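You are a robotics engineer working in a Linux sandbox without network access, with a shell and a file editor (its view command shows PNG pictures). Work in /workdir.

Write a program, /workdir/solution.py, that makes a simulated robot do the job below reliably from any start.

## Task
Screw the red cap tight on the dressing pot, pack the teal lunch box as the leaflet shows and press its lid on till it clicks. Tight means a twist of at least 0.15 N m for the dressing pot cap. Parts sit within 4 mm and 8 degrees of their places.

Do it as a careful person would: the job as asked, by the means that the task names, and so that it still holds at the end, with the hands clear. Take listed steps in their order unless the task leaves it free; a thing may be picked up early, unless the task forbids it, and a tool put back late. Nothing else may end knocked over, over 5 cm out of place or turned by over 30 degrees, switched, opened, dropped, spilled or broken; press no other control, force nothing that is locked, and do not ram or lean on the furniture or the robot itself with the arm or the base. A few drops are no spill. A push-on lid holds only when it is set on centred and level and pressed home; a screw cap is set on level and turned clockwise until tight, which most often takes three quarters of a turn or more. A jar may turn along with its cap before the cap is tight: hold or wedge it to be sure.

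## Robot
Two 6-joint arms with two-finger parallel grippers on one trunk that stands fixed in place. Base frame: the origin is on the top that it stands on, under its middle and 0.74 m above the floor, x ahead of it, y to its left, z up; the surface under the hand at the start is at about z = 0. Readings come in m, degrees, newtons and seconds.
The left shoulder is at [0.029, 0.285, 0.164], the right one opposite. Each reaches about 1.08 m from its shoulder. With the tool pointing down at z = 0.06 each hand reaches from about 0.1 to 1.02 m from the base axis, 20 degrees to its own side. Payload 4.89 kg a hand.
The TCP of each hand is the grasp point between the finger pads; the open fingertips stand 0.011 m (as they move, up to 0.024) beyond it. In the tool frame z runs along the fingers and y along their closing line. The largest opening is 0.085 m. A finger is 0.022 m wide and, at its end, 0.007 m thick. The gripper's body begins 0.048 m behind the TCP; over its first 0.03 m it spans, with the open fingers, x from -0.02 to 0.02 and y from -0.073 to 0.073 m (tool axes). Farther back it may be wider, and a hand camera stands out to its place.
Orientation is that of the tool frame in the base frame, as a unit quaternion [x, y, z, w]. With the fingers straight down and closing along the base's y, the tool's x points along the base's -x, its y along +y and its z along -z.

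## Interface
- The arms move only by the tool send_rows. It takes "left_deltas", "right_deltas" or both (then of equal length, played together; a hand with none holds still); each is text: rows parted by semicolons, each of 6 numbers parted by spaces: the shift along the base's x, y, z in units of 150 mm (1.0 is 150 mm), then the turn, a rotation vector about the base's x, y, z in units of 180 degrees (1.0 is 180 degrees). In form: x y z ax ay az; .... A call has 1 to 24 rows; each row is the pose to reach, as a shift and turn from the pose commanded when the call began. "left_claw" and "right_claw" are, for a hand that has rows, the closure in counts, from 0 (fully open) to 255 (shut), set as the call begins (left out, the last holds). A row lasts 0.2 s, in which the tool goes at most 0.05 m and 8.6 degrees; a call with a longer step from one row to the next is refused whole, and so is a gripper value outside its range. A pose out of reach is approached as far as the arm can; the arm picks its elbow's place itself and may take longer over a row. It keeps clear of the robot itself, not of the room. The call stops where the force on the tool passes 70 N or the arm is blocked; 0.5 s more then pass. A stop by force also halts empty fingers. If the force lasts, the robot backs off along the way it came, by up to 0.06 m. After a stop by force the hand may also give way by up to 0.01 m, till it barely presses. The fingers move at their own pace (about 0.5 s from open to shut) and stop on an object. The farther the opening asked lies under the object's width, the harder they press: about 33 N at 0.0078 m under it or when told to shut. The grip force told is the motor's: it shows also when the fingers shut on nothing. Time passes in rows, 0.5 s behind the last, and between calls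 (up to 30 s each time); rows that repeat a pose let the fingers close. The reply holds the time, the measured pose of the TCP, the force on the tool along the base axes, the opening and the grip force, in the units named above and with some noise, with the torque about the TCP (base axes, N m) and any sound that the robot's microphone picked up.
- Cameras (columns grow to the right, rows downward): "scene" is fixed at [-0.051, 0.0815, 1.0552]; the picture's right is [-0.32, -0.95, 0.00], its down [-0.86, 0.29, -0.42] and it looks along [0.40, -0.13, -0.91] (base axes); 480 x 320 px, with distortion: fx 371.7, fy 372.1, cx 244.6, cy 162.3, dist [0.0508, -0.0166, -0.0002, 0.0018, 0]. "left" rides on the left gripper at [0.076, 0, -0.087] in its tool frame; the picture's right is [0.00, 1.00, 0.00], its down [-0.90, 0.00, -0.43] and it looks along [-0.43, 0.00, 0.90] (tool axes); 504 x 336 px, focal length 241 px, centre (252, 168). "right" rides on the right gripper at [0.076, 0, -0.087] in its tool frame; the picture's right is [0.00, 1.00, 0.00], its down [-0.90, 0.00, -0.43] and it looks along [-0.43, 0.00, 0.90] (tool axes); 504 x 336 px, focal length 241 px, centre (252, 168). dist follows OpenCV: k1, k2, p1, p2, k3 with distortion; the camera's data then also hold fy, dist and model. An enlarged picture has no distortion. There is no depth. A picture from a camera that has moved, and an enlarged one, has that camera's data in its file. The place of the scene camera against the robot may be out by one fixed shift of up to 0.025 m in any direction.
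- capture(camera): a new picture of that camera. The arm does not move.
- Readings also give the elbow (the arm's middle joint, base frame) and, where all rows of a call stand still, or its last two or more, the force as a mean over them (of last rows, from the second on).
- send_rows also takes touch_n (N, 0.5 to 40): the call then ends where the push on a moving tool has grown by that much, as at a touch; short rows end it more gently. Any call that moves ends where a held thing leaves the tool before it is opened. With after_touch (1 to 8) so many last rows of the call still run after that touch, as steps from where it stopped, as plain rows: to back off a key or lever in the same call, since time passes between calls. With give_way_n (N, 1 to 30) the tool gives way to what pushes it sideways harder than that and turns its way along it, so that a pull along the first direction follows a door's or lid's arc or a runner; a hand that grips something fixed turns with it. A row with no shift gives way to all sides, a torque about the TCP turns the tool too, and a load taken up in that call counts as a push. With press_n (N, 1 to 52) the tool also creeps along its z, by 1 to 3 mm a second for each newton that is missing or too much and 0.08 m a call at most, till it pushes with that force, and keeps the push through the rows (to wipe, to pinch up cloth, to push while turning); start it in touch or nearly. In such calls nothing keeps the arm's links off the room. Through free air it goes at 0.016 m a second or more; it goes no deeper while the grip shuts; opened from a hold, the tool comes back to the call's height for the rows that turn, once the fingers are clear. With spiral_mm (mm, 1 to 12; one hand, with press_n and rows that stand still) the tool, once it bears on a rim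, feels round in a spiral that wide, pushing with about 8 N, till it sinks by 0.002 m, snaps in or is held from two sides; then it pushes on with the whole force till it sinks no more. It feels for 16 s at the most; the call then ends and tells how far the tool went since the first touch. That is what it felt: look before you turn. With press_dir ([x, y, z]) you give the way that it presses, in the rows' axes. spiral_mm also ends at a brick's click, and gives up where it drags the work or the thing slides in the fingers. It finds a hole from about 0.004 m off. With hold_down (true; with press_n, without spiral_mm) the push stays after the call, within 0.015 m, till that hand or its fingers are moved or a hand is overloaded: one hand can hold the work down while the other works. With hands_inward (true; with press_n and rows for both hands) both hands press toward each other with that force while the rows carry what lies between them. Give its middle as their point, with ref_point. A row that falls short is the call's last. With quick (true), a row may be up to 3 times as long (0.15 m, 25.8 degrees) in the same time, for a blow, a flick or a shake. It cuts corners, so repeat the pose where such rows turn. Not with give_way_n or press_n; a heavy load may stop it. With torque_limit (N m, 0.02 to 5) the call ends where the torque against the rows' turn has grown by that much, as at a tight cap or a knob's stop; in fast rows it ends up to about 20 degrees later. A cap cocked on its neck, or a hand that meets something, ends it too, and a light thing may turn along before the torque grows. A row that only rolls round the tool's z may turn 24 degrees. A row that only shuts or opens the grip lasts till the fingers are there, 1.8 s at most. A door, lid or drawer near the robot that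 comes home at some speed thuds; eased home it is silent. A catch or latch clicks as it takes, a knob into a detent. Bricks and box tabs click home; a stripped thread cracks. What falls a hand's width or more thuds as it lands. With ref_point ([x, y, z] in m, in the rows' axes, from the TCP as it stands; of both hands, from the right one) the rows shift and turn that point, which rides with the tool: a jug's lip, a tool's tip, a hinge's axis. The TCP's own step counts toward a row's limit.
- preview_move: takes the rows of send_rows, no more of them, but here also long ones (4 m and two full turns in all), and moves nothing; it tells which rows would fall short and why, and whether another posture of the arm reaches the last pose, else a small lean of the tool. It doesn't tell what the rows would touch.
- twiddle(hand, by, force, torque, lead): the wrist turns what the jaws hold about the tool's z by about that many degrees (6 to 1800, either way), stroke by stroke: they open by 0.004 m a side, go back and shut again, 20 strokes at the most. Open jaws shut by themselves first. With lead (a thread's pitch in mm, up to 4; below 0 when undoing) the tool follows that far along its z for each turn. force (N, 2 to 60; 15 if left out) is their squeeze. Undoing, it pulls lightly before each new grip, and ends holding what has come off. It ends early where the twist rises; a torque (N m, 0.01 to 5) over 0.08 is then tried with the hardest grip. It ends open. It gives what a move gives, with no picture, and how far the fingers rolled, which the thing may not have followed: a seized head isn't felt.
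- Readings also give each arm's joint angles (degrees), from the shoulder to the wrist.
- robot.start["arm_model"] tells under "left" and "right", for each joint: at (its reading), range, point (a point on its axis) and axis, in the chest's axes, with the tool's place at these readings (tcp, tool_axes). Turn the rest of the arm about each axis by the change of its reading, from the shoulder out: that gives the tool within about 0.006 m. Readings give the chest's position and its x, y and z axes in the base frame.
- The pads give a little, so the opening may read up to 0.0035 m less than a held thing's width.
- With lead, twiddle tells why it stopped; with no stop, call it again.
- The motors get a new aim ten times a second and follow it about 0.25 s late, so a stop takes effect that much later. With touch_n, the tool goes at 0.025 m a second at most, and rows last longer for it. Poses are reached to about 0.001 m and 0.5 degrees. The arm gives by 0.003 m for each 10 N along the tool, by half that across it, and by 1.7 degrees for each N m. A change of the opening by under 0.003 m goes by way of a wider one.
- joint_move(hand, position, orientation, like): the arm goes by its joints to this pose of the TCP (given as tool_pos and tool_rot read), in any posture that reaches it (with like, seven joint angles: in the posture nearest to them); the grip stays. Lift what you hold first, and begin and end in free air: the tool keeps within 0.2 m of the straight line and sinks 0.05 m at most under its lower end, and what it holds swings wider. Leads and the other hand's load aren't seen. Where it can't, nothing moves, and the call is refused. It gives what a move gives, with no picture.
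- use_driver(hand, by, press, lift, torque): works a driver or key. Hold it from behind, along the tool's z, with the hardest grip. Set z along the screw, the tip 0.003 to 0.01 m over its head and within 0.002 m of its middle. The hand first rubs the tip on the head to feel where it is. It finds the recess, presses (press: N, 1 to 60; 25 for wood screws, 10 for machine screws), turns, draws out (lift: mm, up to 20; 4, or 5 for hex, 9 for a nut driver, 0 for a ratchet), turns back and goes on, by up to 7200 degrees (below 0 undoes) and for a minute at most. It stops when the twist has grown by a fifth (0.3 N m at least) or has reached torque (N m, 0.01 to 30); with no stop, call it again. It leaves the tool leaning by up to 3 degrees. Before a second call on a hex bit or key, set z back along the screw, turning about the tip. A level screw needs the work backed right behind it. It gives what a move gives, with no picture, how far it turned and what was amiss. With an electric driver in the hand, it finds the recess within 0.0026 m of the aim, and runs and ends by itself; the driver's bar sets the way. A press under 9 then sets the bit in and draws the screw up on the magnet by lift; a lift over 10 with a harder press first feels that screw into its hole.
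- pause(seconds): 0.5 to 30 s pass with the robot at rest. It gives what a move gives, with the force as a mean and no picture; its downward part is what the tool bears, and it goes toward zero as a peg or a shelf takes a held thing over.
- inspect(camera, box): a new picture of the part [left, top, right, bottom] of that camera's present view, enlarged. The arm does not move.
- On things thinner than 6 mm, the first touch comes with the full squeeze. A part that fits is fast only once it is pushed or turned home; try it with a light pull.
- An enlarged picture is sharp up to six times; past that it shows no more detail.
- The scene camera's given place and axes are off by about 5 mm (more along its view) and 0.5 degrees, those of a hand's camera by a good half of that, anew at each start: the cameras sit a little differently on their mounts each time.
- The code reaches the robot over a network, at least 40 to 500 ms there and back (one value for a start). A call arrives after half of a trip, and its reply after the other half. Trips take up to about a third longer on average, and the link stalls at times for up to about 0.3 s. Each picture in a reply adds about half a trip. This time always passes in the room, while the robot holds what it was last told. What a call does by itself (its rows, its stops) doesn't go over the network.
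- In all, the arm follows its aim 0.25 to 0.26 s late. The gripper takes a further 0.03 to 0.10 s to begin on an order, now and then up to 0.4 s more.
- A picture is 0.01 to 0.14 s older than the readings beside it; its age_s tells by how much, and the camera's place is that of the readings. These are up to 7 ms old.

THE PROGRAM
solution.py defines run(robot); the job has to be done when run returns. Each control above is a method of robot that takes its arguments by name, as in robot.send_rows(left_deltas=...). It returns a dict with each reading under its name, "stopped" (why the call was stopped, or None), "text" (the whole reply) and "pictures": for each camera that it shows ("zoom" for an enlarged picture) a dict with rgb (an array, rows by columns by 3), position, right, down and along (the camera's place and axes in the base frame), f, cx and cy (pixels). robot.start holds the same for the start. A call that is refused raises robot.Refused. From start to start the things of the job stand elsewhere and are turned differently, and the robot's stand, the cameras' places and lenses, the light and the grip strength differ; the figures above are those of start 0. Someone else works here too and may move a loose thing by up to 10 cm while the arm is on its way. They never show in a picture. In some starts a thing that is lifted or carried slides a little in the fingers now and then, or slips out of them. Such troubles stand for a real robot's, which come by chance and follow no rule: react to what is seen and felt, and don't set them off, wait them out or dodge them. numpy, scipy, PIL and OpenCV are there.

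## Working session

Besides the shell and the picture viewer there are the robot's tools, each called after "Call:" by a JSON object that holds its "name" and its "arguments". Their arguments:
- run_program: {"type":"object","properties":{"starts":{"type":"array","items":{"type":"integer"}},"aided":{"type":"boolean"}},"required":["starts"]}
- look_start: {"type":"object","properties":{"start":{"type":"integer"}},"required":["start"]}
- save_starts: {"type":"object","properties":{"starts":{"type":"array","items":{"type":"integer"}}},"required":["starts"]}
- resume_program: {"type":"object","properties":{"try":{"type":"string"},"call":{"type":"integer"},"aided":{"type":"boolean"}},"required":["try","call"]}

Start 0 reads:
time: 0.0
left_tool_pos: [0.5335, 0.1745, 0.3058]
left_tool_rot: [0.0, 1.0, 0.0, 0.0]
left_ft_force: [-1.0, 0.0, -0.4]
left_wrist_torque: [0.01, 0.04, 0.0]
left_opening: 0.0852
left_grip_force: 0.0
left_joint angles: [12.9, 3.6, 0.0, 92.4, 95.9, 90.0, 12.9]
left_elbow: [0.0849, 0.4047, 0.5869]
right_tool_pos: [0.5901, -0.2966, 0.2907]
right_tool_rot: [0.0, 1.0, 0.0, 0.0]
right_ft_force: [-0.6, 0.4, -0.3]
right_wrist_torque: [0.04, -0.01, 0.01]
right_opening: 0.0852
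right_grip_force: 0.0
right_joint angles: [-1.2, 5.3, 0.0, 92.7, 98.0, 90.0, -1.2]
right_elbow: [0.0991, -0.4146, 0.5858]
chest position: [-0.0, -0.0001, 0.1641]
chest axes: [[1.0, 0.0004, 0.0], [-0.0004, 1.0, 0.0], [0.0, 0.0, 1.0]]
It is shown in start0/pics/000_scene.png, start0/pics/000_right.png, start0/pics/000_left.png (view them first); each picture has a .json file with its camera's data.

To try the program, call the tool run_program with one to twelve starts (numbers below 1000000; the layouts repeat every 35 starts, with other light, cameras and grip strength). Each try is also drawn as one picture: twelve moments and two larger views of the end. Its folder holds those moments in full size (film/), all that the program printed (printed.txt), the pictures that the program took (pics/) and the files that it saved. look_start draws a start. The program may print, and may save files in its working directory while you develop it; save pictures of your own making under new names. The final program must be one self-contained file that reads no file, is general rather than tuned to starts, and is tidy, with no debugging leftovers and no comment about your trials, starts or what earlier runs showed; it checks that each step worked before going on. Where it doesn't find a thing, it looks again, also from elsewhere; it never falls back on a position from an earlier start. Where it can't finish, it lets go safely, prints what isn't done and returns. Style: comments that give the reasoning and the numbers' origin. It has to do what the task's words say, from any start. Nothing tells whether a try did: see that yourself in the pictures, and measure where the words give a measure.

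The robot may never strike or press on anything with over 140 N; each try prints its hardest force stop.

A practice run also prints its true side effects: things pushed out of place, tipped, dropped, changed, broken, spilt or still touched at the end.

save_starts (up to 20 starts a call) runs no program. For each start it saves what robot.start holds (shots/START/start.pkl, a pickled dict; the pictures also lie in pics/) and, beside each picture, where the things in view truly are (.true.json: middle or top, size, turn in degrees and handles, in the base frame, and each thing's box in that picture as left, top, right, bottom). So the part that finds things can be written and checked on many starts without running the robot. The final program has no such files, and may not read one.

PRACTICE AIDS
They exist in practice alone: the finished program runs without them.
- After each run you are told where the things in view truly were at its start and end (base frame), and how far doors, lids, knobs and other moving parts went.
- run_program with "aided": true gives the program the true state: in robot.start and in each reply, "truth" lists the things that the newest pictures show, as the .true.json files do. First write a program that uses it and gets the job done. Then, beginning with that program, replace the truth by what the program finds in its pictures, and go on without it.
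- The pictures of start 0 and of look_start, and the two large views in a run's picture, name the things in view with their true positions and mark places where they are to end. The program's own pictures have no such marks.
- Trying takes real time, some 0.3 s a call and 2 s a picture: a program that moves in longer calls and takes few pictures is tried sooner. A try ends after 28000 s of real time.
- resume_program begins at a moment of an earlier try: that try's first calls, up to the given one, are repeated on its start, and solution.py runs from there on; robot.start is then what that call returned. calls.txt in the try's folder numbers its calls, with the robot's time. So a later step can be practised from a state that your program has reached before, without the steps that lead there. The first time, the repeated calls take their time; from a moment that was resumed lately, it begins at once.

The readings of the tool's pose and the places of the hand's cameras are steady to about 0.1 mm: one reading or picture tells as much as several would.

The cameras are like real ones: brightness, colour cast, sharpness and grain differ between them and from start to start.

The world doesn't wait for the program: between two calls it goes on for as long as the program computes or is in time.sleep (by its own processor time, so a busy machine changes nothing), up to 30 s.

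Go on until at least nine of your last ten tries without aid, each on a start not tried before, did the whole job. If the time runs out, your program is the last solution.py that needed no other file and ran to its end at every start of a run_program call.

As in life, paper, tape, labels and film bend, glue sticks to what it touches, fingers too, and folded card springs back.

```bash
cd /workdir; ls -laR . | head -50; cat start0/pics/*.json; nproc; free -g; python3 -c "import cv2, scipy, numpy; print(cv2.__version__, scipy.__version__, numpy.__version__)"
```

```text
.:
total 16
drwxr-xr-x  4 agent agent 4096 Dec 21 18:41 .
drwxr-xr-x 22 root  root  4096 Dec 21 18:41 ..
drwxr-xr-x  2 agent agent 4096 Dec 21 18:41 pics
drwxr-xr-x  3 agent agent 4096 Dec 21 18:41 start0

./pics:
total 8
drwxr-xr-x 2 agent agent 4096 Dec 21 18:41 .
drwxr-xr-x 4 agent agent 4096 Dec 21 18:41 ..

./start0:
total 12
drwxr-xr-x 3 agent agent 4096 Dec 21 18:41 .
drwxr-xr-x 4 agent agent 4096 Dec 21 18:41 ..
drwxr-xr-x 2 agent agent 4096 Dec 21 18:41 pics

./start0/pics:
total 656
drwxr-xr-x 2 agent agent   4096 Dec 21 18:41 .
drwxr-xr-x 3 agent agent   4096 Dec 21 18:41 ..
-rw-r--r-- 1 agent agent    197 Jan  1  1970 000_left.json
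-rw-r--r-- 1 agent agent 224696 Jan  1  1970 000_left.png
-rw-r--r-- 1 agent agent    194 Jan  1  1970 000_right.json
-rw-r--r-- 1 agent agent 186425 Jan  1  1970 000_right.png
-rw-r--r-- 1 agent agent    277 Jan  1  1970 000_scene.json
-rw-r--r-- 1 agent agent 236346 Jan  1  1970 000_scene.png
{"position": [0.4571, 0.1753, 0.3918], "right": [0.0004, 1.0, -0.0001], "down": [0.9027, -0.0003, 0.4303], "along": [0.4303, -0.0002, -0.9027], "f": 240.9, "cx": 252.0, "cy": 168.0, "age_s": 0.027}{"position": [0.5143, -0.2962, 0.377], "right": [0.0002, 1.0, -0.0002], "down": [0.9027, -0.0, 0.4303], "along": [0.4303, -0.0002, -0.9027], "f": 240.9, "cx": 252.0, "cy": 168.0, "age_s": 0.051}{"position": [-0.051, 0.0815, 1.0552], "right": [-0.316, -0.9488, 0.0], "down": [-0.8613, 0.2869, -0.4193], "along": [0.3978, -0.1325, -0.9079], "f": 371.7, "cx": 244.6, "cy": 162.3, "fy": 372.1, "dist": [0.0508, -0.0166, -0.0002, 0.0018, 0], "model": "radial", "age_s": 0.089}2
               total        used        free      shared  buff/cache   available
Mem:               3           0           3           0           0           3
Swap:              0           0           0
4.12.0 1.16.1 2.3.5
```

View /workdir/start0/pics/000_scene.png

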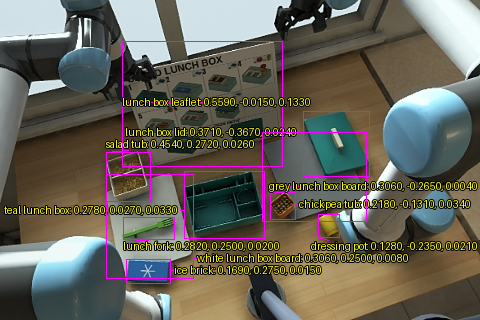

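View /workdir/start0/pics/000_right.png

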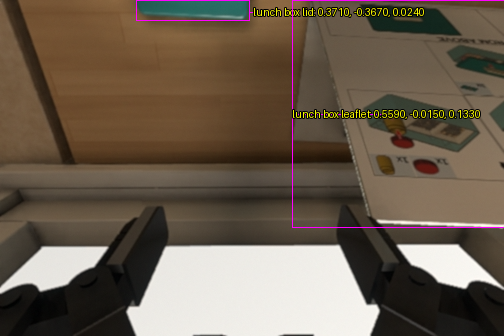

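View /workdir/start0/pics/000_left.png

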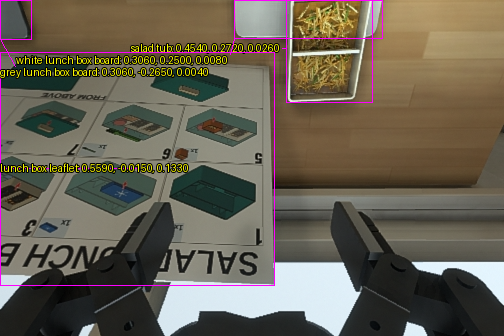

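Call:
{"name": "save_starts", "arguments": {"starts": [0,1,2,3,4,5,6,7,8,9,10,11,12,13,14,15,16,17,18,19]}}

```text
shots/0: start.pkl, pics/000_scene.true.json, pics/000_right.true.json, pics/000_left.true.json
shots/1: start.pkl, pics/000_scene.true.json, pics/000_right.true.json, pics/000_left.true.json
shots/2: start.pkl, pics/000_scene.true.json, pics/000_right.true.json, pics/000_left.true.json
shots/3: start.pkl, pics/000_scene.true.json, pics/000_right.true.json, pics/000_left.true.json
shots/4: start.pkl, pics/000_scene.true.json, pics/000_right.true.json, pics/000_left.true.json
shots/5: start.pkl, pics/000_scene.true.json, pics/000_right.true.json, pics/000_left.true.json
shots/6: start.pkl, pics/000_scene.true.json, pics/000_right.true.json, pics/000_left.true.json
shots/7: start.pkl, pics/000_scene.true.json, pics/000_right.true.json, pics/000_left.true.json
shots/8: start.pkl, pics/000_scene.true.json, pics/000_right.true.json, pics/000_left.true.json
shots/9: start.pkl, pics/000_scene.true.json, pics/000_right.true.json, pics/000_left.true.json
shots/10: start.pkl, pics/000_scene.true.json, pics/000_right.true.json, pics/000_left.true.json
shots/11: start.pkl, pics/000_scene.true.json, pics/000_right.true.json, pics/000_left.true.json
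shots/12: start.pkl, pics/000_scene.true.json, pics/000_right.true.json, pics/000_left.true.json
shots/13: start.pkl, pics/000_scene.true.json, pics/000_right.true.json, pics/000_left.true.json
shots/14: start.pkl, pics/000_scene.true.json, pics/000_right.true.json, pics/000_left.true.json
shots/15: start.pkl, pics/000_scene.true.json, pics/000_right.true.json, pics/000_left.true.json
shots/16: start.pkl, pics/000_scene.true.json, pics/000_right.true.json, pics/000_left.true.json
shots/17: start.pkl, pics/000_scene.true.json, pics/000_right.true.json, pics/000_left.true.json
shots/18: start.pkl, pics/000_scene.true.json, pics/000_right.true.json, pics/000_left.true.json
shots/19: start.pkl, pics/000_scene.true.json, pics/000_right.true.json, pics/000_left.true.json
```

```bash
cd /workdir; cat > solution.py <<'E'
def run(robot):
    print({k:v for k,v in robot.start.items() if k!='pictures'})
    r=robot.inspect(camera="scene", box=[115,35,295,170])
    print(r['text'])
    r=robot.inspect(camera="scene", box=[95,140,275,290])
    r=robot.inspect(camera="scene", box=[250,100,400,250])
    r=robot.inspect(camera="left", box=[0,50,280,290])
E
```

```text
(no output)
```

Call:
{"name": "run_program", "arguments": {"starts": [0], "aided": true}}

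```text
start 0: the program ran to its end; ended at 2 s after 4 calls; force stops 0; side effects: none; picture: runs/002_start0/film.png
truly, at the start (base frame, m): teal lunch box middle [0.278, 0.027, 0.033], turned -94.0 degrees; ice brick middle [0.169, 0.275, 0.015], turned 69.0 degrees; salad tub middle [0.454, 0.272, 0.026], turned 2.0 degrees; chickpea tub middle [0.218, -0.131, 0.034], turned 109.0 degrees; dressing pot middle [0.128, -0.235, 0.021], turned -86.0 degrees; lunch fork middle [0.282, 0.25, 0.02], turned -90.0 degrees; lunch box lid middle [0.371, -0.367, 0.024], turned 177.0 degrees; lunch box leaflet middle [0.559, -0.015, 0.133], turned -93.0 degrees; white lunch box board middle [0.306, 0.25, 0.008], turned -90.0 degrees; grey lunch box board middle [0.306, -0.265, 0.004], turned -90.0 degrees
truly, at the end (base frame, m): teal lunch box middle [0.278, 0.027, 0.033], turned -94.0 degrees; ice brick middle [0.169, 0.27, 0.015], turned 69.0 degrees; salad tub middle [0.455, 0.266, 0.026], turned 1.0 degrees; chickpea tub middle [0.218, -0.131, 0.034], turned 109.0 degrees; dressing pot middle [0.128, -0.235, 0.021], turned -86.0 degrees; lunch fork middle [0.282, 0.25, 0.02], turned -90.0 degrees; lunch box lid middle [0.371, -0.367, 0.024], turned 177.0 degrees; lunch box leaflet middle [0.559, -0.015, 0.133], turned -93.0 degrees; white lunch box board middle [0.306, 0.25, 0.008], turned -90.0 degrees; grey lunch box board middle [0.306, -0.265, 0.004], turned -90.0 degrees
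e': 'chickpea tub', 'centre': [0.218, -0.131, 0.034], 'size': [0.058, 0.046, 0.056], 'yaw': 109.0, 'tilt': 11, 'foot_top_z': [0.0, 0.068]}, {'name': 'dressing pot', 'centre': [0.128, -0.235, 0.021], 'size': [0.042, 0.042, 0.056], 'yaw': -86.0, 'tilt': 90, 'foot_top_z': [-0.007, 0.049]}, {'name': 'lunch fork', 'centre': [0.282, 0.25, 0.02], 'size': [0.145, 0.022, 0.008], 'yaw': -90.0, 'tilt': 0, 'foot_top_z': [0.016, 0.024]}, {'name': 'lunch box lid', 'centre': [0.371, -0.367, 0.024], 'size': [0.208, 0.142, 0.036], 'yaw': 177.0, 'tilt': 3, 'foot_top_z': [0.0, 0.049]}, {'name': 'lunch box leaflet', 'centre': [0.559, -0.015, 0.133], 'size': [0.42, 0.193, 0.265], 'yaw': -93.0, 'tilt': 0, 'foot_top_z': [0.0, 0.265]}, {'name': 'white lunch box board', 'centre': [0.306, 0.25, 0.008], 'size': [0.2, 0.26, 0.016], 'yaw': -90.0, 'tilt': 0, 'foot_top_z': [0.0, 0.016]}, {'name': 'grey lunch box board', 'centre': [0.306, -0.265, 0.004], 'size': [0.24, 0.26, 0.008], 'yaw': -90.0, 'tilt': 0, 'foot_top_z': [0.0, 0.008]}], 'arm_model': {'left': {'at': [12.89, 3.56, 0.0, 92.36, 95.91, 90.0, 12.91], 'range': [[-170.0, 170.0], [-95.0, 112.0], [0.0, 0.0], [2.0, 164.0], [-66.0, 273.0], [-170.0, 170.0], [-175.0, 175.0]], 'point': [[0.06, 0.42, 0.0], [0.0292, 0.2855, 0.0], [0.0292, 0.2855, 0.0], [0.0841, 0.4073, 0.4242], [0.4642, 0.3203, 0.3838], [0.4359, 0.1965, 0.3838], [0.5334, 0.1742, 0.2838]], 'axis': [[0.0, 0.0, -1.0], [0.2231, 0.9748, 0.0], [0.0, 0.0, 0.0], [0.2231, 0.9748, 0.0], [-0.2231, -0.9748, 0.0], [0.9748, -0.2231, -0.0001], [0.0001, 0.0001, 1.0]], 'slides': [False, False, False, False, False, False, False], 'tcp': [0.5333, 0.1742, 0.1418], 'tool_axes': [[-1.0, -0.0003, 0.0001], [-0.0003, 1.0, -0.0001], [-0.0001, -0.0001, -1.0]]}, 'right': {'at': [-1.18, 5.29, 0.0, 92.7, 97.99, 90.0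, -1.2], 'range': [[-170.0, 170.0], [-95.0, 112.0], [0.0, 0.0], [2.0, 164.0], [-66.0, 273.0], [-170.0, 170.0], [-175.0, 175.0]], 'point': [[0.06, -0.42, 0.0], [0.0628, -0.282, 0.0], [0.0628, -0.282, 0.0], [0.0993, -0.4138, 0.4232], [0.4874, -0.4218, 0.3687], [0.49, -0.2948, 0.3687], [0.59, -0.2969, 0.2687]], 'axis': [[0.0, 0.0, 1.0], [0.0206, 0.9998, 0.0], [0.0, 0.0, 0.0], [0.0206, 0.9998, 0.0], [-0.0206, -0.9998, 0.0], [-0.9998, 0.0206, -0.0001], [0.0001, 0.0, -1.0]], 'slides': [False, False, False, False, False, False, False], 'tcp': [0.59, -0.2969, 0.1267], 'tool_axes': [[-1.0, -0.0003, -0.0001], [-0.0003, 1.0, 0.0], [0.0001, 0.0, -1.0]]}}}
2.39 times; it has an f, cx and cy of its own
```

```bash
cd /workdir; ls -R runs | head -60; cat runs/002_start0/printed.txt | cut -c1-3000; cat runs/002_start0/calls.txt; cat shots/0/pics/000_scene.true.json
```

```text
runs:
002_start0

runs/002_start0:
calls.txt
film
film.png
pics
printed.txt
solution.py

runs/002_start0/film:
00_0s.png
01_0s.png
02_0s.png
03_0s.png
04_0s.png
05_0s.png
06_2s.png
07_2s.png
08_2s.png
09_2s.png
10_2s.png
11_2s.png

runs/002_start0/pics:
000_left.json
000_left.png
000_right.json
000_right.png
000_scene.json
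000_scene.png
001_zoom.json
001_zoom.png
002_zoom.json
002_zoom.png
003_zoom.json
003_zoom.png
004_zoom.json
004_zoom.png
{'stopped': None, 'text': 'time: 0.0\nleft_tool_pos: [0.5335, 0.1745, 0.3058]\nleft_tool_rot: [0.0, 1.0, 0.0, 0.0]\nleft_ft_force: [-1.0, 0.0, -0.4]\nleft_wrist_torque: [0.01, 0.04, 0.0]\nleft_opening: 0.0852\nleft_grip_force: 0.0\nleft_joint angles: [12.9, 3.6, 0.0, 92.4, 95.9, 90.0, 12.9]\nleft_elbow: [0.0849, 0.4047, 0.5869]\nright_tool_pos: [0.5901, -0.2966, 0.2907]\nright_tool_rot: [0.0, 1.0, 0.0, 0.0]\nright_ft_force: [-0.6, 0.4, -0.3]\nright_wrist_torque: [0.04, -0.01, 0.01]\nright_opening: 0.0852\nright_grip_force: 0.0\nright_joint angles: [-1.2, 5.3, 0.0, 92.7, 98.0, 90.0, -1.2]\nright_elbow: [0.0991, -0.4146, 0.5858]\nchest position: [-0.0, -0.0001, 0.1641]\nchest axes: [[1.0, 0.0004, 0.0], [-0.0004, 1.0, 0.0], [0.0, 0.0, 1.0]]', 'time': 0.0, 'left_tool_pos': [0.5335, 0.1745, 0.3058], 'left_tool_rot': [0.0, 1.0, 0.0, 0.0], 'left_ft_force': [-1.0, 0.0, -0.4], 'left_wrist_torque': [0.01, 0.04, 0.0], 'left_opening': 0.0852, 'left_grip_force': 0.0, 'left_joint angles': [12.9, 3.6, 0.0, 92.4, 95.9, 90.0, 12.9], 'left_elbow': [0.0849, 0.4047, 0.5869], 'right_tool_pos': [0.5901, -0.2966, 0.2907], 'right_tool_rot': [0.0, 1.0, 0.0, 0.0], 'right_ft_force': [-0.6, 0.4, -0.3], 'right_wrist_torque': [0.04, -0.01, 0.01], 'right_opening': 0.0852, 'right_grip_force': 0.0, 'right_joint angles': [-1.2, 5.3, 0.0, 92.7, 98.0, 90.0, -1.2], 'right_elbow': [0.0991, -0.4146, 0.5858], 'chest position': [-0.0, -0.0001, 0.1641], 'chest axes': [[1.0, 0.0004, 0.0], [-0.0004, 1.0, 0.0], [0.0, 0.0, 1.0]], 'truth': [{'name': 'teal lunch box', 'centre': [0.278, 0.027, 0.033], 'size': [0.2, 0.135, 0.066], 'yaw': -94.0, 'tilt': 0, 'foot_top_z': [0.0, 0.066]}, {'name': 'ice brick',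 'centre': [0.169, 0.275, 0.015], 'size': [0.11, 0.055, 0.016], 'yaw': 69.0, 'tilt': 8, 'foot_top_z': [0.0, 0.029]}, {'name': 'salad tub', 'centre': [0.454, 0.272, 0.026], 'size': [0.127, 0.097, 0.04], 'yaw': 2.0, 'tilt': 6, 'foot_top_z': [0.0, 0.052]}, {'name': 'chickpea tub', 'centre': [0.218, -0.131, 0.034], 'size': [0.058, 0.046, 0.056], 'yaw': 109.0, 'tilt': 11, 'foot_top_z': [0.0, 0.068]}, {'name': 'dressing pot', 'centre': [0.128, -0.235, 0.021], 'size': [0.042, 0.042, 0.056], 'yaw': -86.0, 'tilt': 90, 'foot_top_z': [-0.007, 0.049]}, {'name': 'lunch fork', 'centre': [0.282, 0.25, 0.02], 'size': [0.145, 0.022, 0.008], 'yaw': -90.0, 'tilt': 0, 'foot_top_z': [0.016, 0.024]}, {'name': 'lunch box lid', 'centre': [0.371, -0.367, 0.024], 'size': [0.208, 0.142, 0.036], 'yaw': 177.0, 'tilt': 3, 'foot_top_z': [0.0, 0.049]}, {'name': 'lunch box leaflet', 'centre': [0.559, -0.015, 0.133], 'size': [0.42, 0.193, 0.265], 'yaw': -93.0, 'tilt': 0, 'foot_top_z': [0.0, 0.265]}, {'name': 'white lunch box board', 'centre': [0.306, 0.25, 0.008], 'size': [0.2, 0.26, 0.016], 'yaw': -90.0, 'tilt': 0, 'foot_top_z': [0.0, 0.016]}, {'name': 'grey lunch box board', 'centre': [0.306, -0.265, 0.004], 'size': [0.24, 0.26, 0.008], 'yaw': -90.0, 'tilt': 0, 'foot_top_z': [0.0, 0.008]}], 'arm_model': {'left': {'at': [12.89,
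2.39 times; it has an f, cx and cy of its own
1 0.2 s inspect
2 0.9 s inspect
3 1.5 s inspect
4 2.1 s inspect
{"time_s": 0.0, "things": [{"name": "teal lunch box", "centre": [0.278, 0.027, 0.033], "size": [0.2, 0.135, 0.066], "yaw": -94.0, "tilt": 0, "foot_top_z": [0.0, 0.066], "box": [184, 171, 264, 238]}, {"name": "ice brick", "centre": [0.169, 0.275, 0.015], "size": [0.11, 0.055, 0.016], "yaw": 69.0, "tilt": 8, "foot_top_z": [0.0, 0.029], "box": [126, 259, 170, 283]}, {"name": "salad tub", "centre": [0.454, 0.272, 0.026], "size": [0.127, 0.097, 0.04], "yaw": 2.0, "tilt": 6, "foot_top_z": [0.0, 0.052], "box": [106, 152, 150, 201]}, {"name": "chickpea tub", "centre": [0.218, -0.131, 0.034], "size": [0.058, 0.046, 0.056], "yaw": 109.0, "tilt": 11, "foot_top_z": [0.0, 0.068], "box": [270, 192, 295, 219]}, {"name": "dressing pot", "centre": [0.128, -0.235, 0.021], "size": [0.042, 0.042, 0.056], "yaw": -86.0, "tilt": 90, "foot_top_z": [-0.007, 0.049], "box": [318, 214, 339, 237]}, {"name": "lunch fork", "centre": [0.282, 0.25, 0.02], "size": [0.145, 0.022, 0.008], "yaw": -90.0, "tilt": 0, "foot_top_z": [0.016, 0.024], "box": [123, 217, 174, 239]}, {"name": "lunch box lid", "centre": [0.371, -0.367, 0.024], "size": [0.208, 0.142, 0.036], "yaw": 177.0, "tilt": 3, "foot_top_z": [0.0, 0.049], "box": [303, 111, 369, 176]}, {"name": "lunch box leaflet", "centre": [0.559, -0.015, 0.133], "size": [0.42, 0.193, 0.265], "yaw": -93.0, "tilt": 0, "foot_top_z": [0.0, 0.265], "box": [122, 41, 282, 166]}, {"name": "white lunch box board", "centre": [0.306, 0.25, 0.008], "size": [0.2, 0.26, 0.016], "yaw": -90.0, "tilt": 0, "foot_top_z": [0.0, 0.016], "box": [106, 174, 193, 278]}, {"name": "grey lunch box board", "centre": [0.306, -0.265, 0.004], "size": [0.24, 0.26, 0.008], "yaw": -90.0, "tilt":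 0, "foot_top_z": [0.0, 0.008], "box": [262, 132, 366, 221]}]}
```

View /workdir/runs/002_start0/film.png

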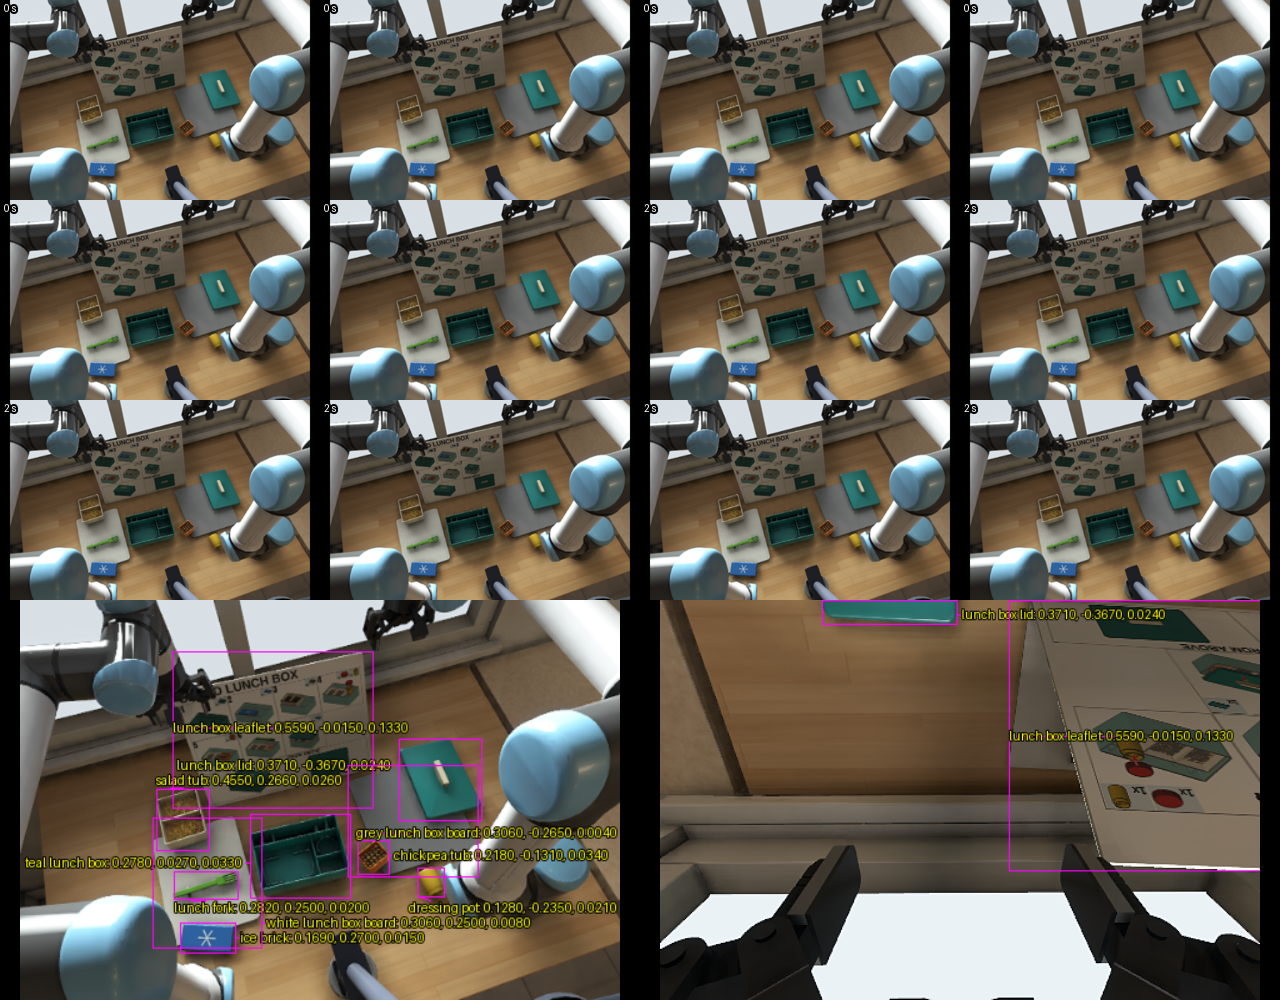

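View /workdir/runs/002_start0/pics/001_zoom.png

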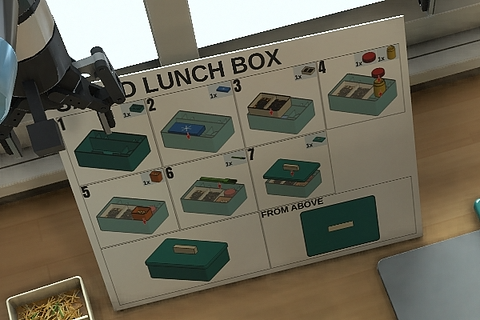

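View /workdir/runs/002_start0/pics/002_zoom.png

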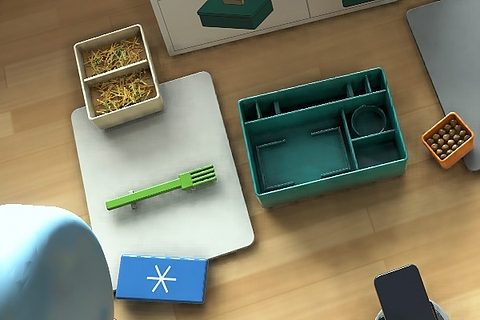

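View /workdir/runs/002_start0/pics/003_zoom.png

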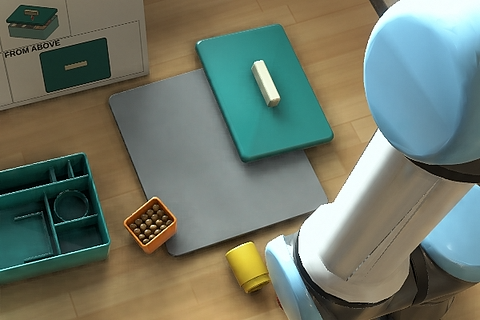

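View /workdir/runs/002_start0/pics/004_zoom.png

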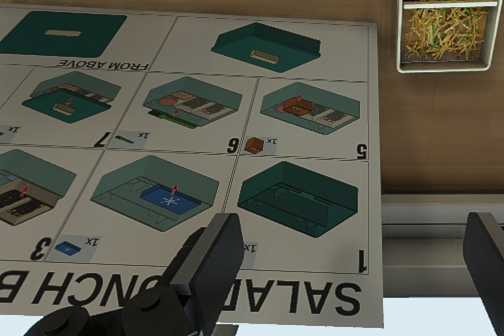

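Call:
{"name": "save_starts", "arguments": {"starts": [20,21,22]}}

```text
shots/20: start.pkl, pics/000_scene.true.json, pics/000_right.true.json, pics/000_left.true.json
shots/21: start.pkl, pics/000_scene.true.json, pics/000_right.true.json, pics/000_left.true.json
shots/22: start.pkl, pics/000_scene.true.json, pics/000_right.true.json, pics/000_left.true.json
```

```bash
cd /workdir; cat > mont.py <<'E'
import sys, cv2, numpy as np
def mont(files, out, cols=3, scale=1.0, labels=None):
    ims=[cv2.imread(f) if isinstance(f,str) else f for f in files]
    h=max(i.shape[0] for i in ims); w=max(i.shape[1] for i in ims)
    rows=(len(ims)+cols-1)//cols
    M=np.zeros((rows*h,cols*w,3),np.uint8)
    for k,i in enumerate(ims):
        i=i.copy()
        if labels: cv2.putText(i,str(labels[k]),(4,16),0,0.55,(0,255,255),2)
        M[k//cols*h:k//cols*h+i.shape[0],k%cols*w:k%cols*w+i.shape[1]]=i
    if scale!=1: M=cv2.resize(M,None,fx=scale,fy=scale,interpolation=cv2.INTER_AREA if scale<1 else cv2.INTER_CUBIC)
    cv2.imwrite(out,M)
if __name__=='__main__':
    mont(sys.argv[3:],sys.argv[1],int(sys.argv[2]),labels=[f.split('/')[-1][:-4] for f in sys.argv[3:]])
E
mkdir -p v; python3 -c "
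from mont import *
mont([f'shots/{i}/pics/000_scene.png' for i in range(12)],'v/a.png',3,labels=range(12))
mont([f'shots/{i}/pics/000_scene.png' for i in range(12,23)],'v/b.png',3,labels=range(12,23))
import json,pickle
for i in range(23):
    s=pickle.load(open(f'shots/{i}/start.pkl','rb'))
    print(i, s['left_tool_pos'], s['right_tool_pos'], s['chest position'], np.round(s['pictures']['scene']['position'],2))
    seen={}
    for c in ['scene','left','right']:
        for t in json.load(open(f'shots/{i}/pics/000_{c}.true.json'))['things']: seen[t['name']]=t
    for t in seen.values(): print('    ',t['name'][:16],t['centre'],t['size'],t['yaw'],t['tilt'])
" > v/starts.txt; head -100 v/starts.txt
```

```text
0 [0.5335, 0.1745, 0.3058] [0.5901, -0.2966, 0.2907] [-0.0, -0.0001, 0.1641] [-0.05  0.08  1.06]
     teal lunch box [0.278, 0.027, 0.033] [0.2, 0.135, 0.066] -94.0 0
     ice brick [0.169, 0.275, 0.015] [0.11, 0.055, 0.016] 69.0 8
     salad tub [0.454, 0.272, 0.026] [0.127, 0.097, 0.04] 2.0 6
     chickpea tub [0.218, -0.131, 0.034] [0.058, 0.046, 0.056] 109.0 11
     dressing pot [0.128, -0.235, 0.021] [0.042, 0.042, 0.056] -86.0 90
     lunch fork [0.282, 0.25, 0.02] [0.145, 0.022, 0.008] -90.0 0
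     lunch box lid [0.371, -0.367, 0.024] [0.208, 0.142, 0.036] 177.0 3
     lunch box leafle [0.559, -0.015, 0.133] [0.42, 0.193, 0.265] -93.0 0
     white lunch box  [0.306, 0.25, 0.008] [0.2, 0.26, 0.016] -90.0 0
     grey lunch box b [0.306, -0.265, 0.004] [0.24, 0.26, 0.008] -90.0 0
1 [0.4741, 0.4116, 0.3544] [0.466, -0.0907, 0.3504] [0.0001, 0.0001, 0.164] [-0.27 -1.28  1.12]
     teal lunch box [0.204, 0.092, 0.033] [0.2, 0.135, 0.066] -174.0 0
     ice brick [0.381, 0.203, 0.012] [0.11, 0.055, 0.016] -132.0 4
     salad tub [0.448, 0.412, 0.028] [0.127, 0.097, 0.04] -124.0 0
     chickpea tub [0.299, -0.03, 0.033] [0.058, 0.046, 0.056] -8.0 14
     dressing pot [0.154, -0.031, 0.028] [0.042, 0.042, 0.056] -141.0 0
     lunch fork [0.333, 0.353, 0.02] [0.145, 0.022, 0.008] -89.0 0
     dressing pot cap [0.236, -0.163, 0.015] [0.044, 0.044, 0.014] -105.0 0
     lunch box lid [0.428, -0.242, 0.025] [0.208, 0.142, 0.036] 94.0 3
     lunch box leafle [0.606, 0.1, 0.133] [0.42, 0.193, 0.265] -90.0 0
     grey lunch box b [0.356, -0.165, 0.004] [0.24, 0.26, 0.008] -90.0 0
     white lunch box  [0.357, 0.353, 0.008] [0.2, 0.26, 0.016] -89.0 0
2 [0.5283, 0.3331, 0.2891] [0.5493, -0.1128, 0.2926] [0.0, -0.0001, 0.1642] [ 0.03 -0.62  0.63]
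     teal lunch box [0.372, 0.114, 0.033] [0.2, 0.135, 0.066] -87.0 0
     ice brick [0.21, 0.325, 0.014] [0.11, 0.055, 0.016] -179.0 6
     salad tub [0.463, 0.439, 0.028] [0.127, 0.097, 0.04] -179.0 0
     chickpea tub [0.195, 0.053, 0.028] [0.058, 0.046, 0.056] 59.0 0
     dressing pot [0.208, -0.237, 0.032] [0.042, 0.042, 0.056] 171.0 15
     lunch fork [0.33, 0.363, 0.02] [0.145, 0.022, 0.008] -89.0 0
     dressing pot cap [0.211, -0.08, 0.012] [0.044, 0.044, 0.014] 180.0 13
     lunch box lid [0.384, -0.123, 0.026] [0.208, 0.142, 0.036] 87.0 0
     lunch box leafle [0.606, 0.082, 0.133] [0.42, 0.193, 0.265] -88.0 0
     white lunch box  [0.354, 0.364, 0.008] [0.2, 0.26, 0.016] -89.0 0
     grey lunch box b [0.356, -0.165, 0.004] [0.24, 0.26, 0.008] -90.0 0
3 [0.5039, 0.3819, 0.2816] [0.6533, -0.282, 0.2722] [-0.0001, 0.0, 0.164] [-0.43  0.79  1.54]
     teal lunch box [0.189, 0.054, 0.033] [0.2, 0.135, 0.066] 175.0 0
     ice brick [0.053, 0.219, 0.008] [0.11, 0.055, 0.016] -104.0 0
     salad tub [0.401, 0.348, 0.028] [0.127, 0.097, 0.04] -9.0 0
     chickpea tub [0.059, -0.295, 0.028] [0.058, 0.046, 0.056] 7.0 0
     dressing pot [0.134, -0.156, 0.028] [0.042, 0.042, 0.056] -34.0 0
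     lunch fork [0.286, 0.316, 0.02] [0.145, 0.022, 0.008] -90.0 0
     dressing pot cap [0.1, -0.072, 0.007] [0.044, 0.044, 0.014] -86.0 0
     lunch box lid [0.35, -0.228, 0.026] [0.208, 0.142, 0.036] -92.0 0
     white lunch box  [0.31, 0.316, 0.008] [0.2, 0.26, 0.016] -90.0 0
     lunch box leafle [0.567, 0.029, 0.133] [0.42, 0.193, 0.265] -90.0 0
     grey lunch box b [0.31, -0.227, 0.004] [0.24, 0.26, 0.008] -92.0 0
4 [0.5608, 0.0175, 0.2611] [0.477, -0.4626, 0.3242] [-0.0001, 0.0, 0.1641] [0.04 0.01 1.1 ]
     teal lunch box [0.183, -0.012, 0.033] [0.2, 0.135, 0.066] -9.0 0
     ice brick [0.096, 0.162, 0.008] [0.11, 0.055, 0.016] 12.0 0
     salad tub [0.381, 0.145, 0.028] [0.127, 0.097, 0.04] 96.0 0
     chickpea tub [0.408, -0.044, 0.028] [0.058, 0.046, 0.056] -118.0 0
     dressing pot [0.006, -0.256, 0.028] [0.042, 0.042, 0.056] 148.0 0
     lunch fork [0.282, 0.2, 0.02] [0.145, 0.022, 0.008] -90.0 0
     dressing pot cap [0.228, -0.338, 0.015] [0.044, 0.044, 0.014] 63.0 0
     lunch box lid [0.344, -0.337, 0.026] [0.208, 0.142, 0.036] -91.0 0
     lunch box leafle [0.573, -0.072, 0.133] [0.42, 0.193, 0.265] -90.0 0
     grey lunch box b [0.304, -0.336, 0.004] [0.24, 0.26, 0.008] -91.0 0
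     white lunch box  [0.306, 0.2, 0.008] [0.2, 0.26, 0.016] -90.0 0
5 [0.5804, 0.2494, 0.3306] [0.523, -0.202, 0.2851] [-0.0001, -0.0, 0.1638] [0.05 0.05 1.08]
     teal lunch box [0.352, 0.004, 0.033] [0.2, 0.135, 0.066] 16.0 0
     ice brick [0.231, 0.183, 0.016] [0.11, 0.055, 0.016] -70.0 0
     salad tub [0.417, 0.349, 0.028] [0.127, 0.097, 0.04] 158.0 0
     chickpea tub [0.109, 0.02, 0.028] [0.058, 0.046, 0.056] 20.0 0
     dressing pot [0.164, -0.157, 0.028] [0.042, 0.042, 0.056] -27.0 0
     lunch fork [0.306, 0.251, 0.02] [0.145, 0.022, 0.008] -89.0 0
     dressing pot cap [0.104, -0.289, 0.007] [0.044, 0.044, 0.014] -158.0 0
     lunch box lid [0.367, -0.249, 0.026] [0.208, 0.142, 0.036] -108.0 0
     lunch box leafle [0.607, 0.012, 0.133] [0.42, 0.193, 0.265] -88.0 0
     grey lunch box b [0.356, -0.269, 0.004] [0.24, 0.26, 0.008] -89.0 0
     white lunch box  [0.33, 0.251, 0.008] [0.2, 0.26, 0.016] -89.0 0
6 [0.5511, 0.1055, 0.343] [0.6203, -0.4995, 0.3311] [0.0001, -0.0002, 0.1639] [ 0.04 -0.03  1.15]
     teal lunch box [0.344, 0.002, 0.033] [0.2, 0.135, 0.066] -87.0 0
     ice brick [0.231, 0.185, 0.016] [0.11, 0.055, 0.016] -69.0 11
     salad tub [0.438, 0.327, 0.028] [0.127, 0.097, 0.04] -172.0 0
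     chickpea tub [0.175, 0.03, 0.028] [0.058, 0.046, 0.056] 32.0 0
     dressing pot [0.211, -0.279, 0.033] [0.042, 0.042, 0.056] 143.0 17
     lunch fork [0.332, 0.269, 0.02] [0.145, 0.022, 0.008] -85.0 0
     dressing pot cap [0.242, -0.37, 0.015] [0.044, 0.044, 0.014] 158.0 0
     lunch box lid [0.418, -0.342, 0.026] [0.208, 0.142, 0.036] 83.0 0
     lunch box leafle [0.606, 0.0, 0.133] [0.42, 0.193, 0.265] -90.0 0
     white lunch box  [0.356, 0.271, 0.008] [0.2, 0.26, 0.016] -85.0 0
7 [0.5579, 0.0586, 0.3616] [0.6162, -0.433, 0.3271] [0.0001, -0.0, 0.164] [-0.1  -1.18  0.89]
     teal lunch box [0.28, -0.067, 0.033] [0.2, 0.135, 0.066] -87.0 0
     ice brick [0.11, 0.086, 0.014] [0.11, 0.055, 0.016] 172.0 6
     salad tub [0.396, 0.216, 0.027] [0.127, 0.097, 0.04] -69.0 6
     chickpea tub [0.208, -0.495, 0.032] [0.058, 0.046, 0.056] 111.0 13
     dressing pot [0.244, -0.287, 0.036] [0.042, 0.042, 0.056] 41.0 0
     dressing pot cap [0.036, -0.19, 0.007] [0.044, 0.044, 0.014] 29.0 0
     lunch box lid [0.404, -0.331, 0.026] [0.208, 0.142, 0.036] 82.0 0
     lunch box leafle [0.609, -0.062, 0.133] [0.42, 0.193, 0.265] -90.0 0
     grey lunch box b [0.356, -0.365, 0.004] [0.24, 0.26, 0.008] -90.0 0
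8 [0.5686, 0.2786, 0.3057] [0.5366, -0.1636, 0.272] [0.0, 0.0, 0.164] [ 0.08 -0.77  0.68]
     teal lunch box [0.217, 0.039, 0.033] [0.2, 0.135, 0.066] -179.0 0
     ice brick [0.216, 0.336, 0.015] [0.11, 0.055, 0.016] 110.0 8
     salad tub [0.456, 0.34, 0.028] [0.127, 0.097, 0.04] -169.0 0
     chickpea tub [0.401, -0.044, 0.028] [0.058, 0.046, 0.056] 50.0 0
     dressing pot [0.115, -0.083, 0.028] [0.042, 0.042, 0.056] 13.0 0
     lunch fork [0.332, 0.25, 0.02] [0.145, 0.022, 0.008] -90.0 0
     dressing pot cap [0.204, -0.293, 0.012] [0.044, 0.044, 0.014] 11.0 13
```

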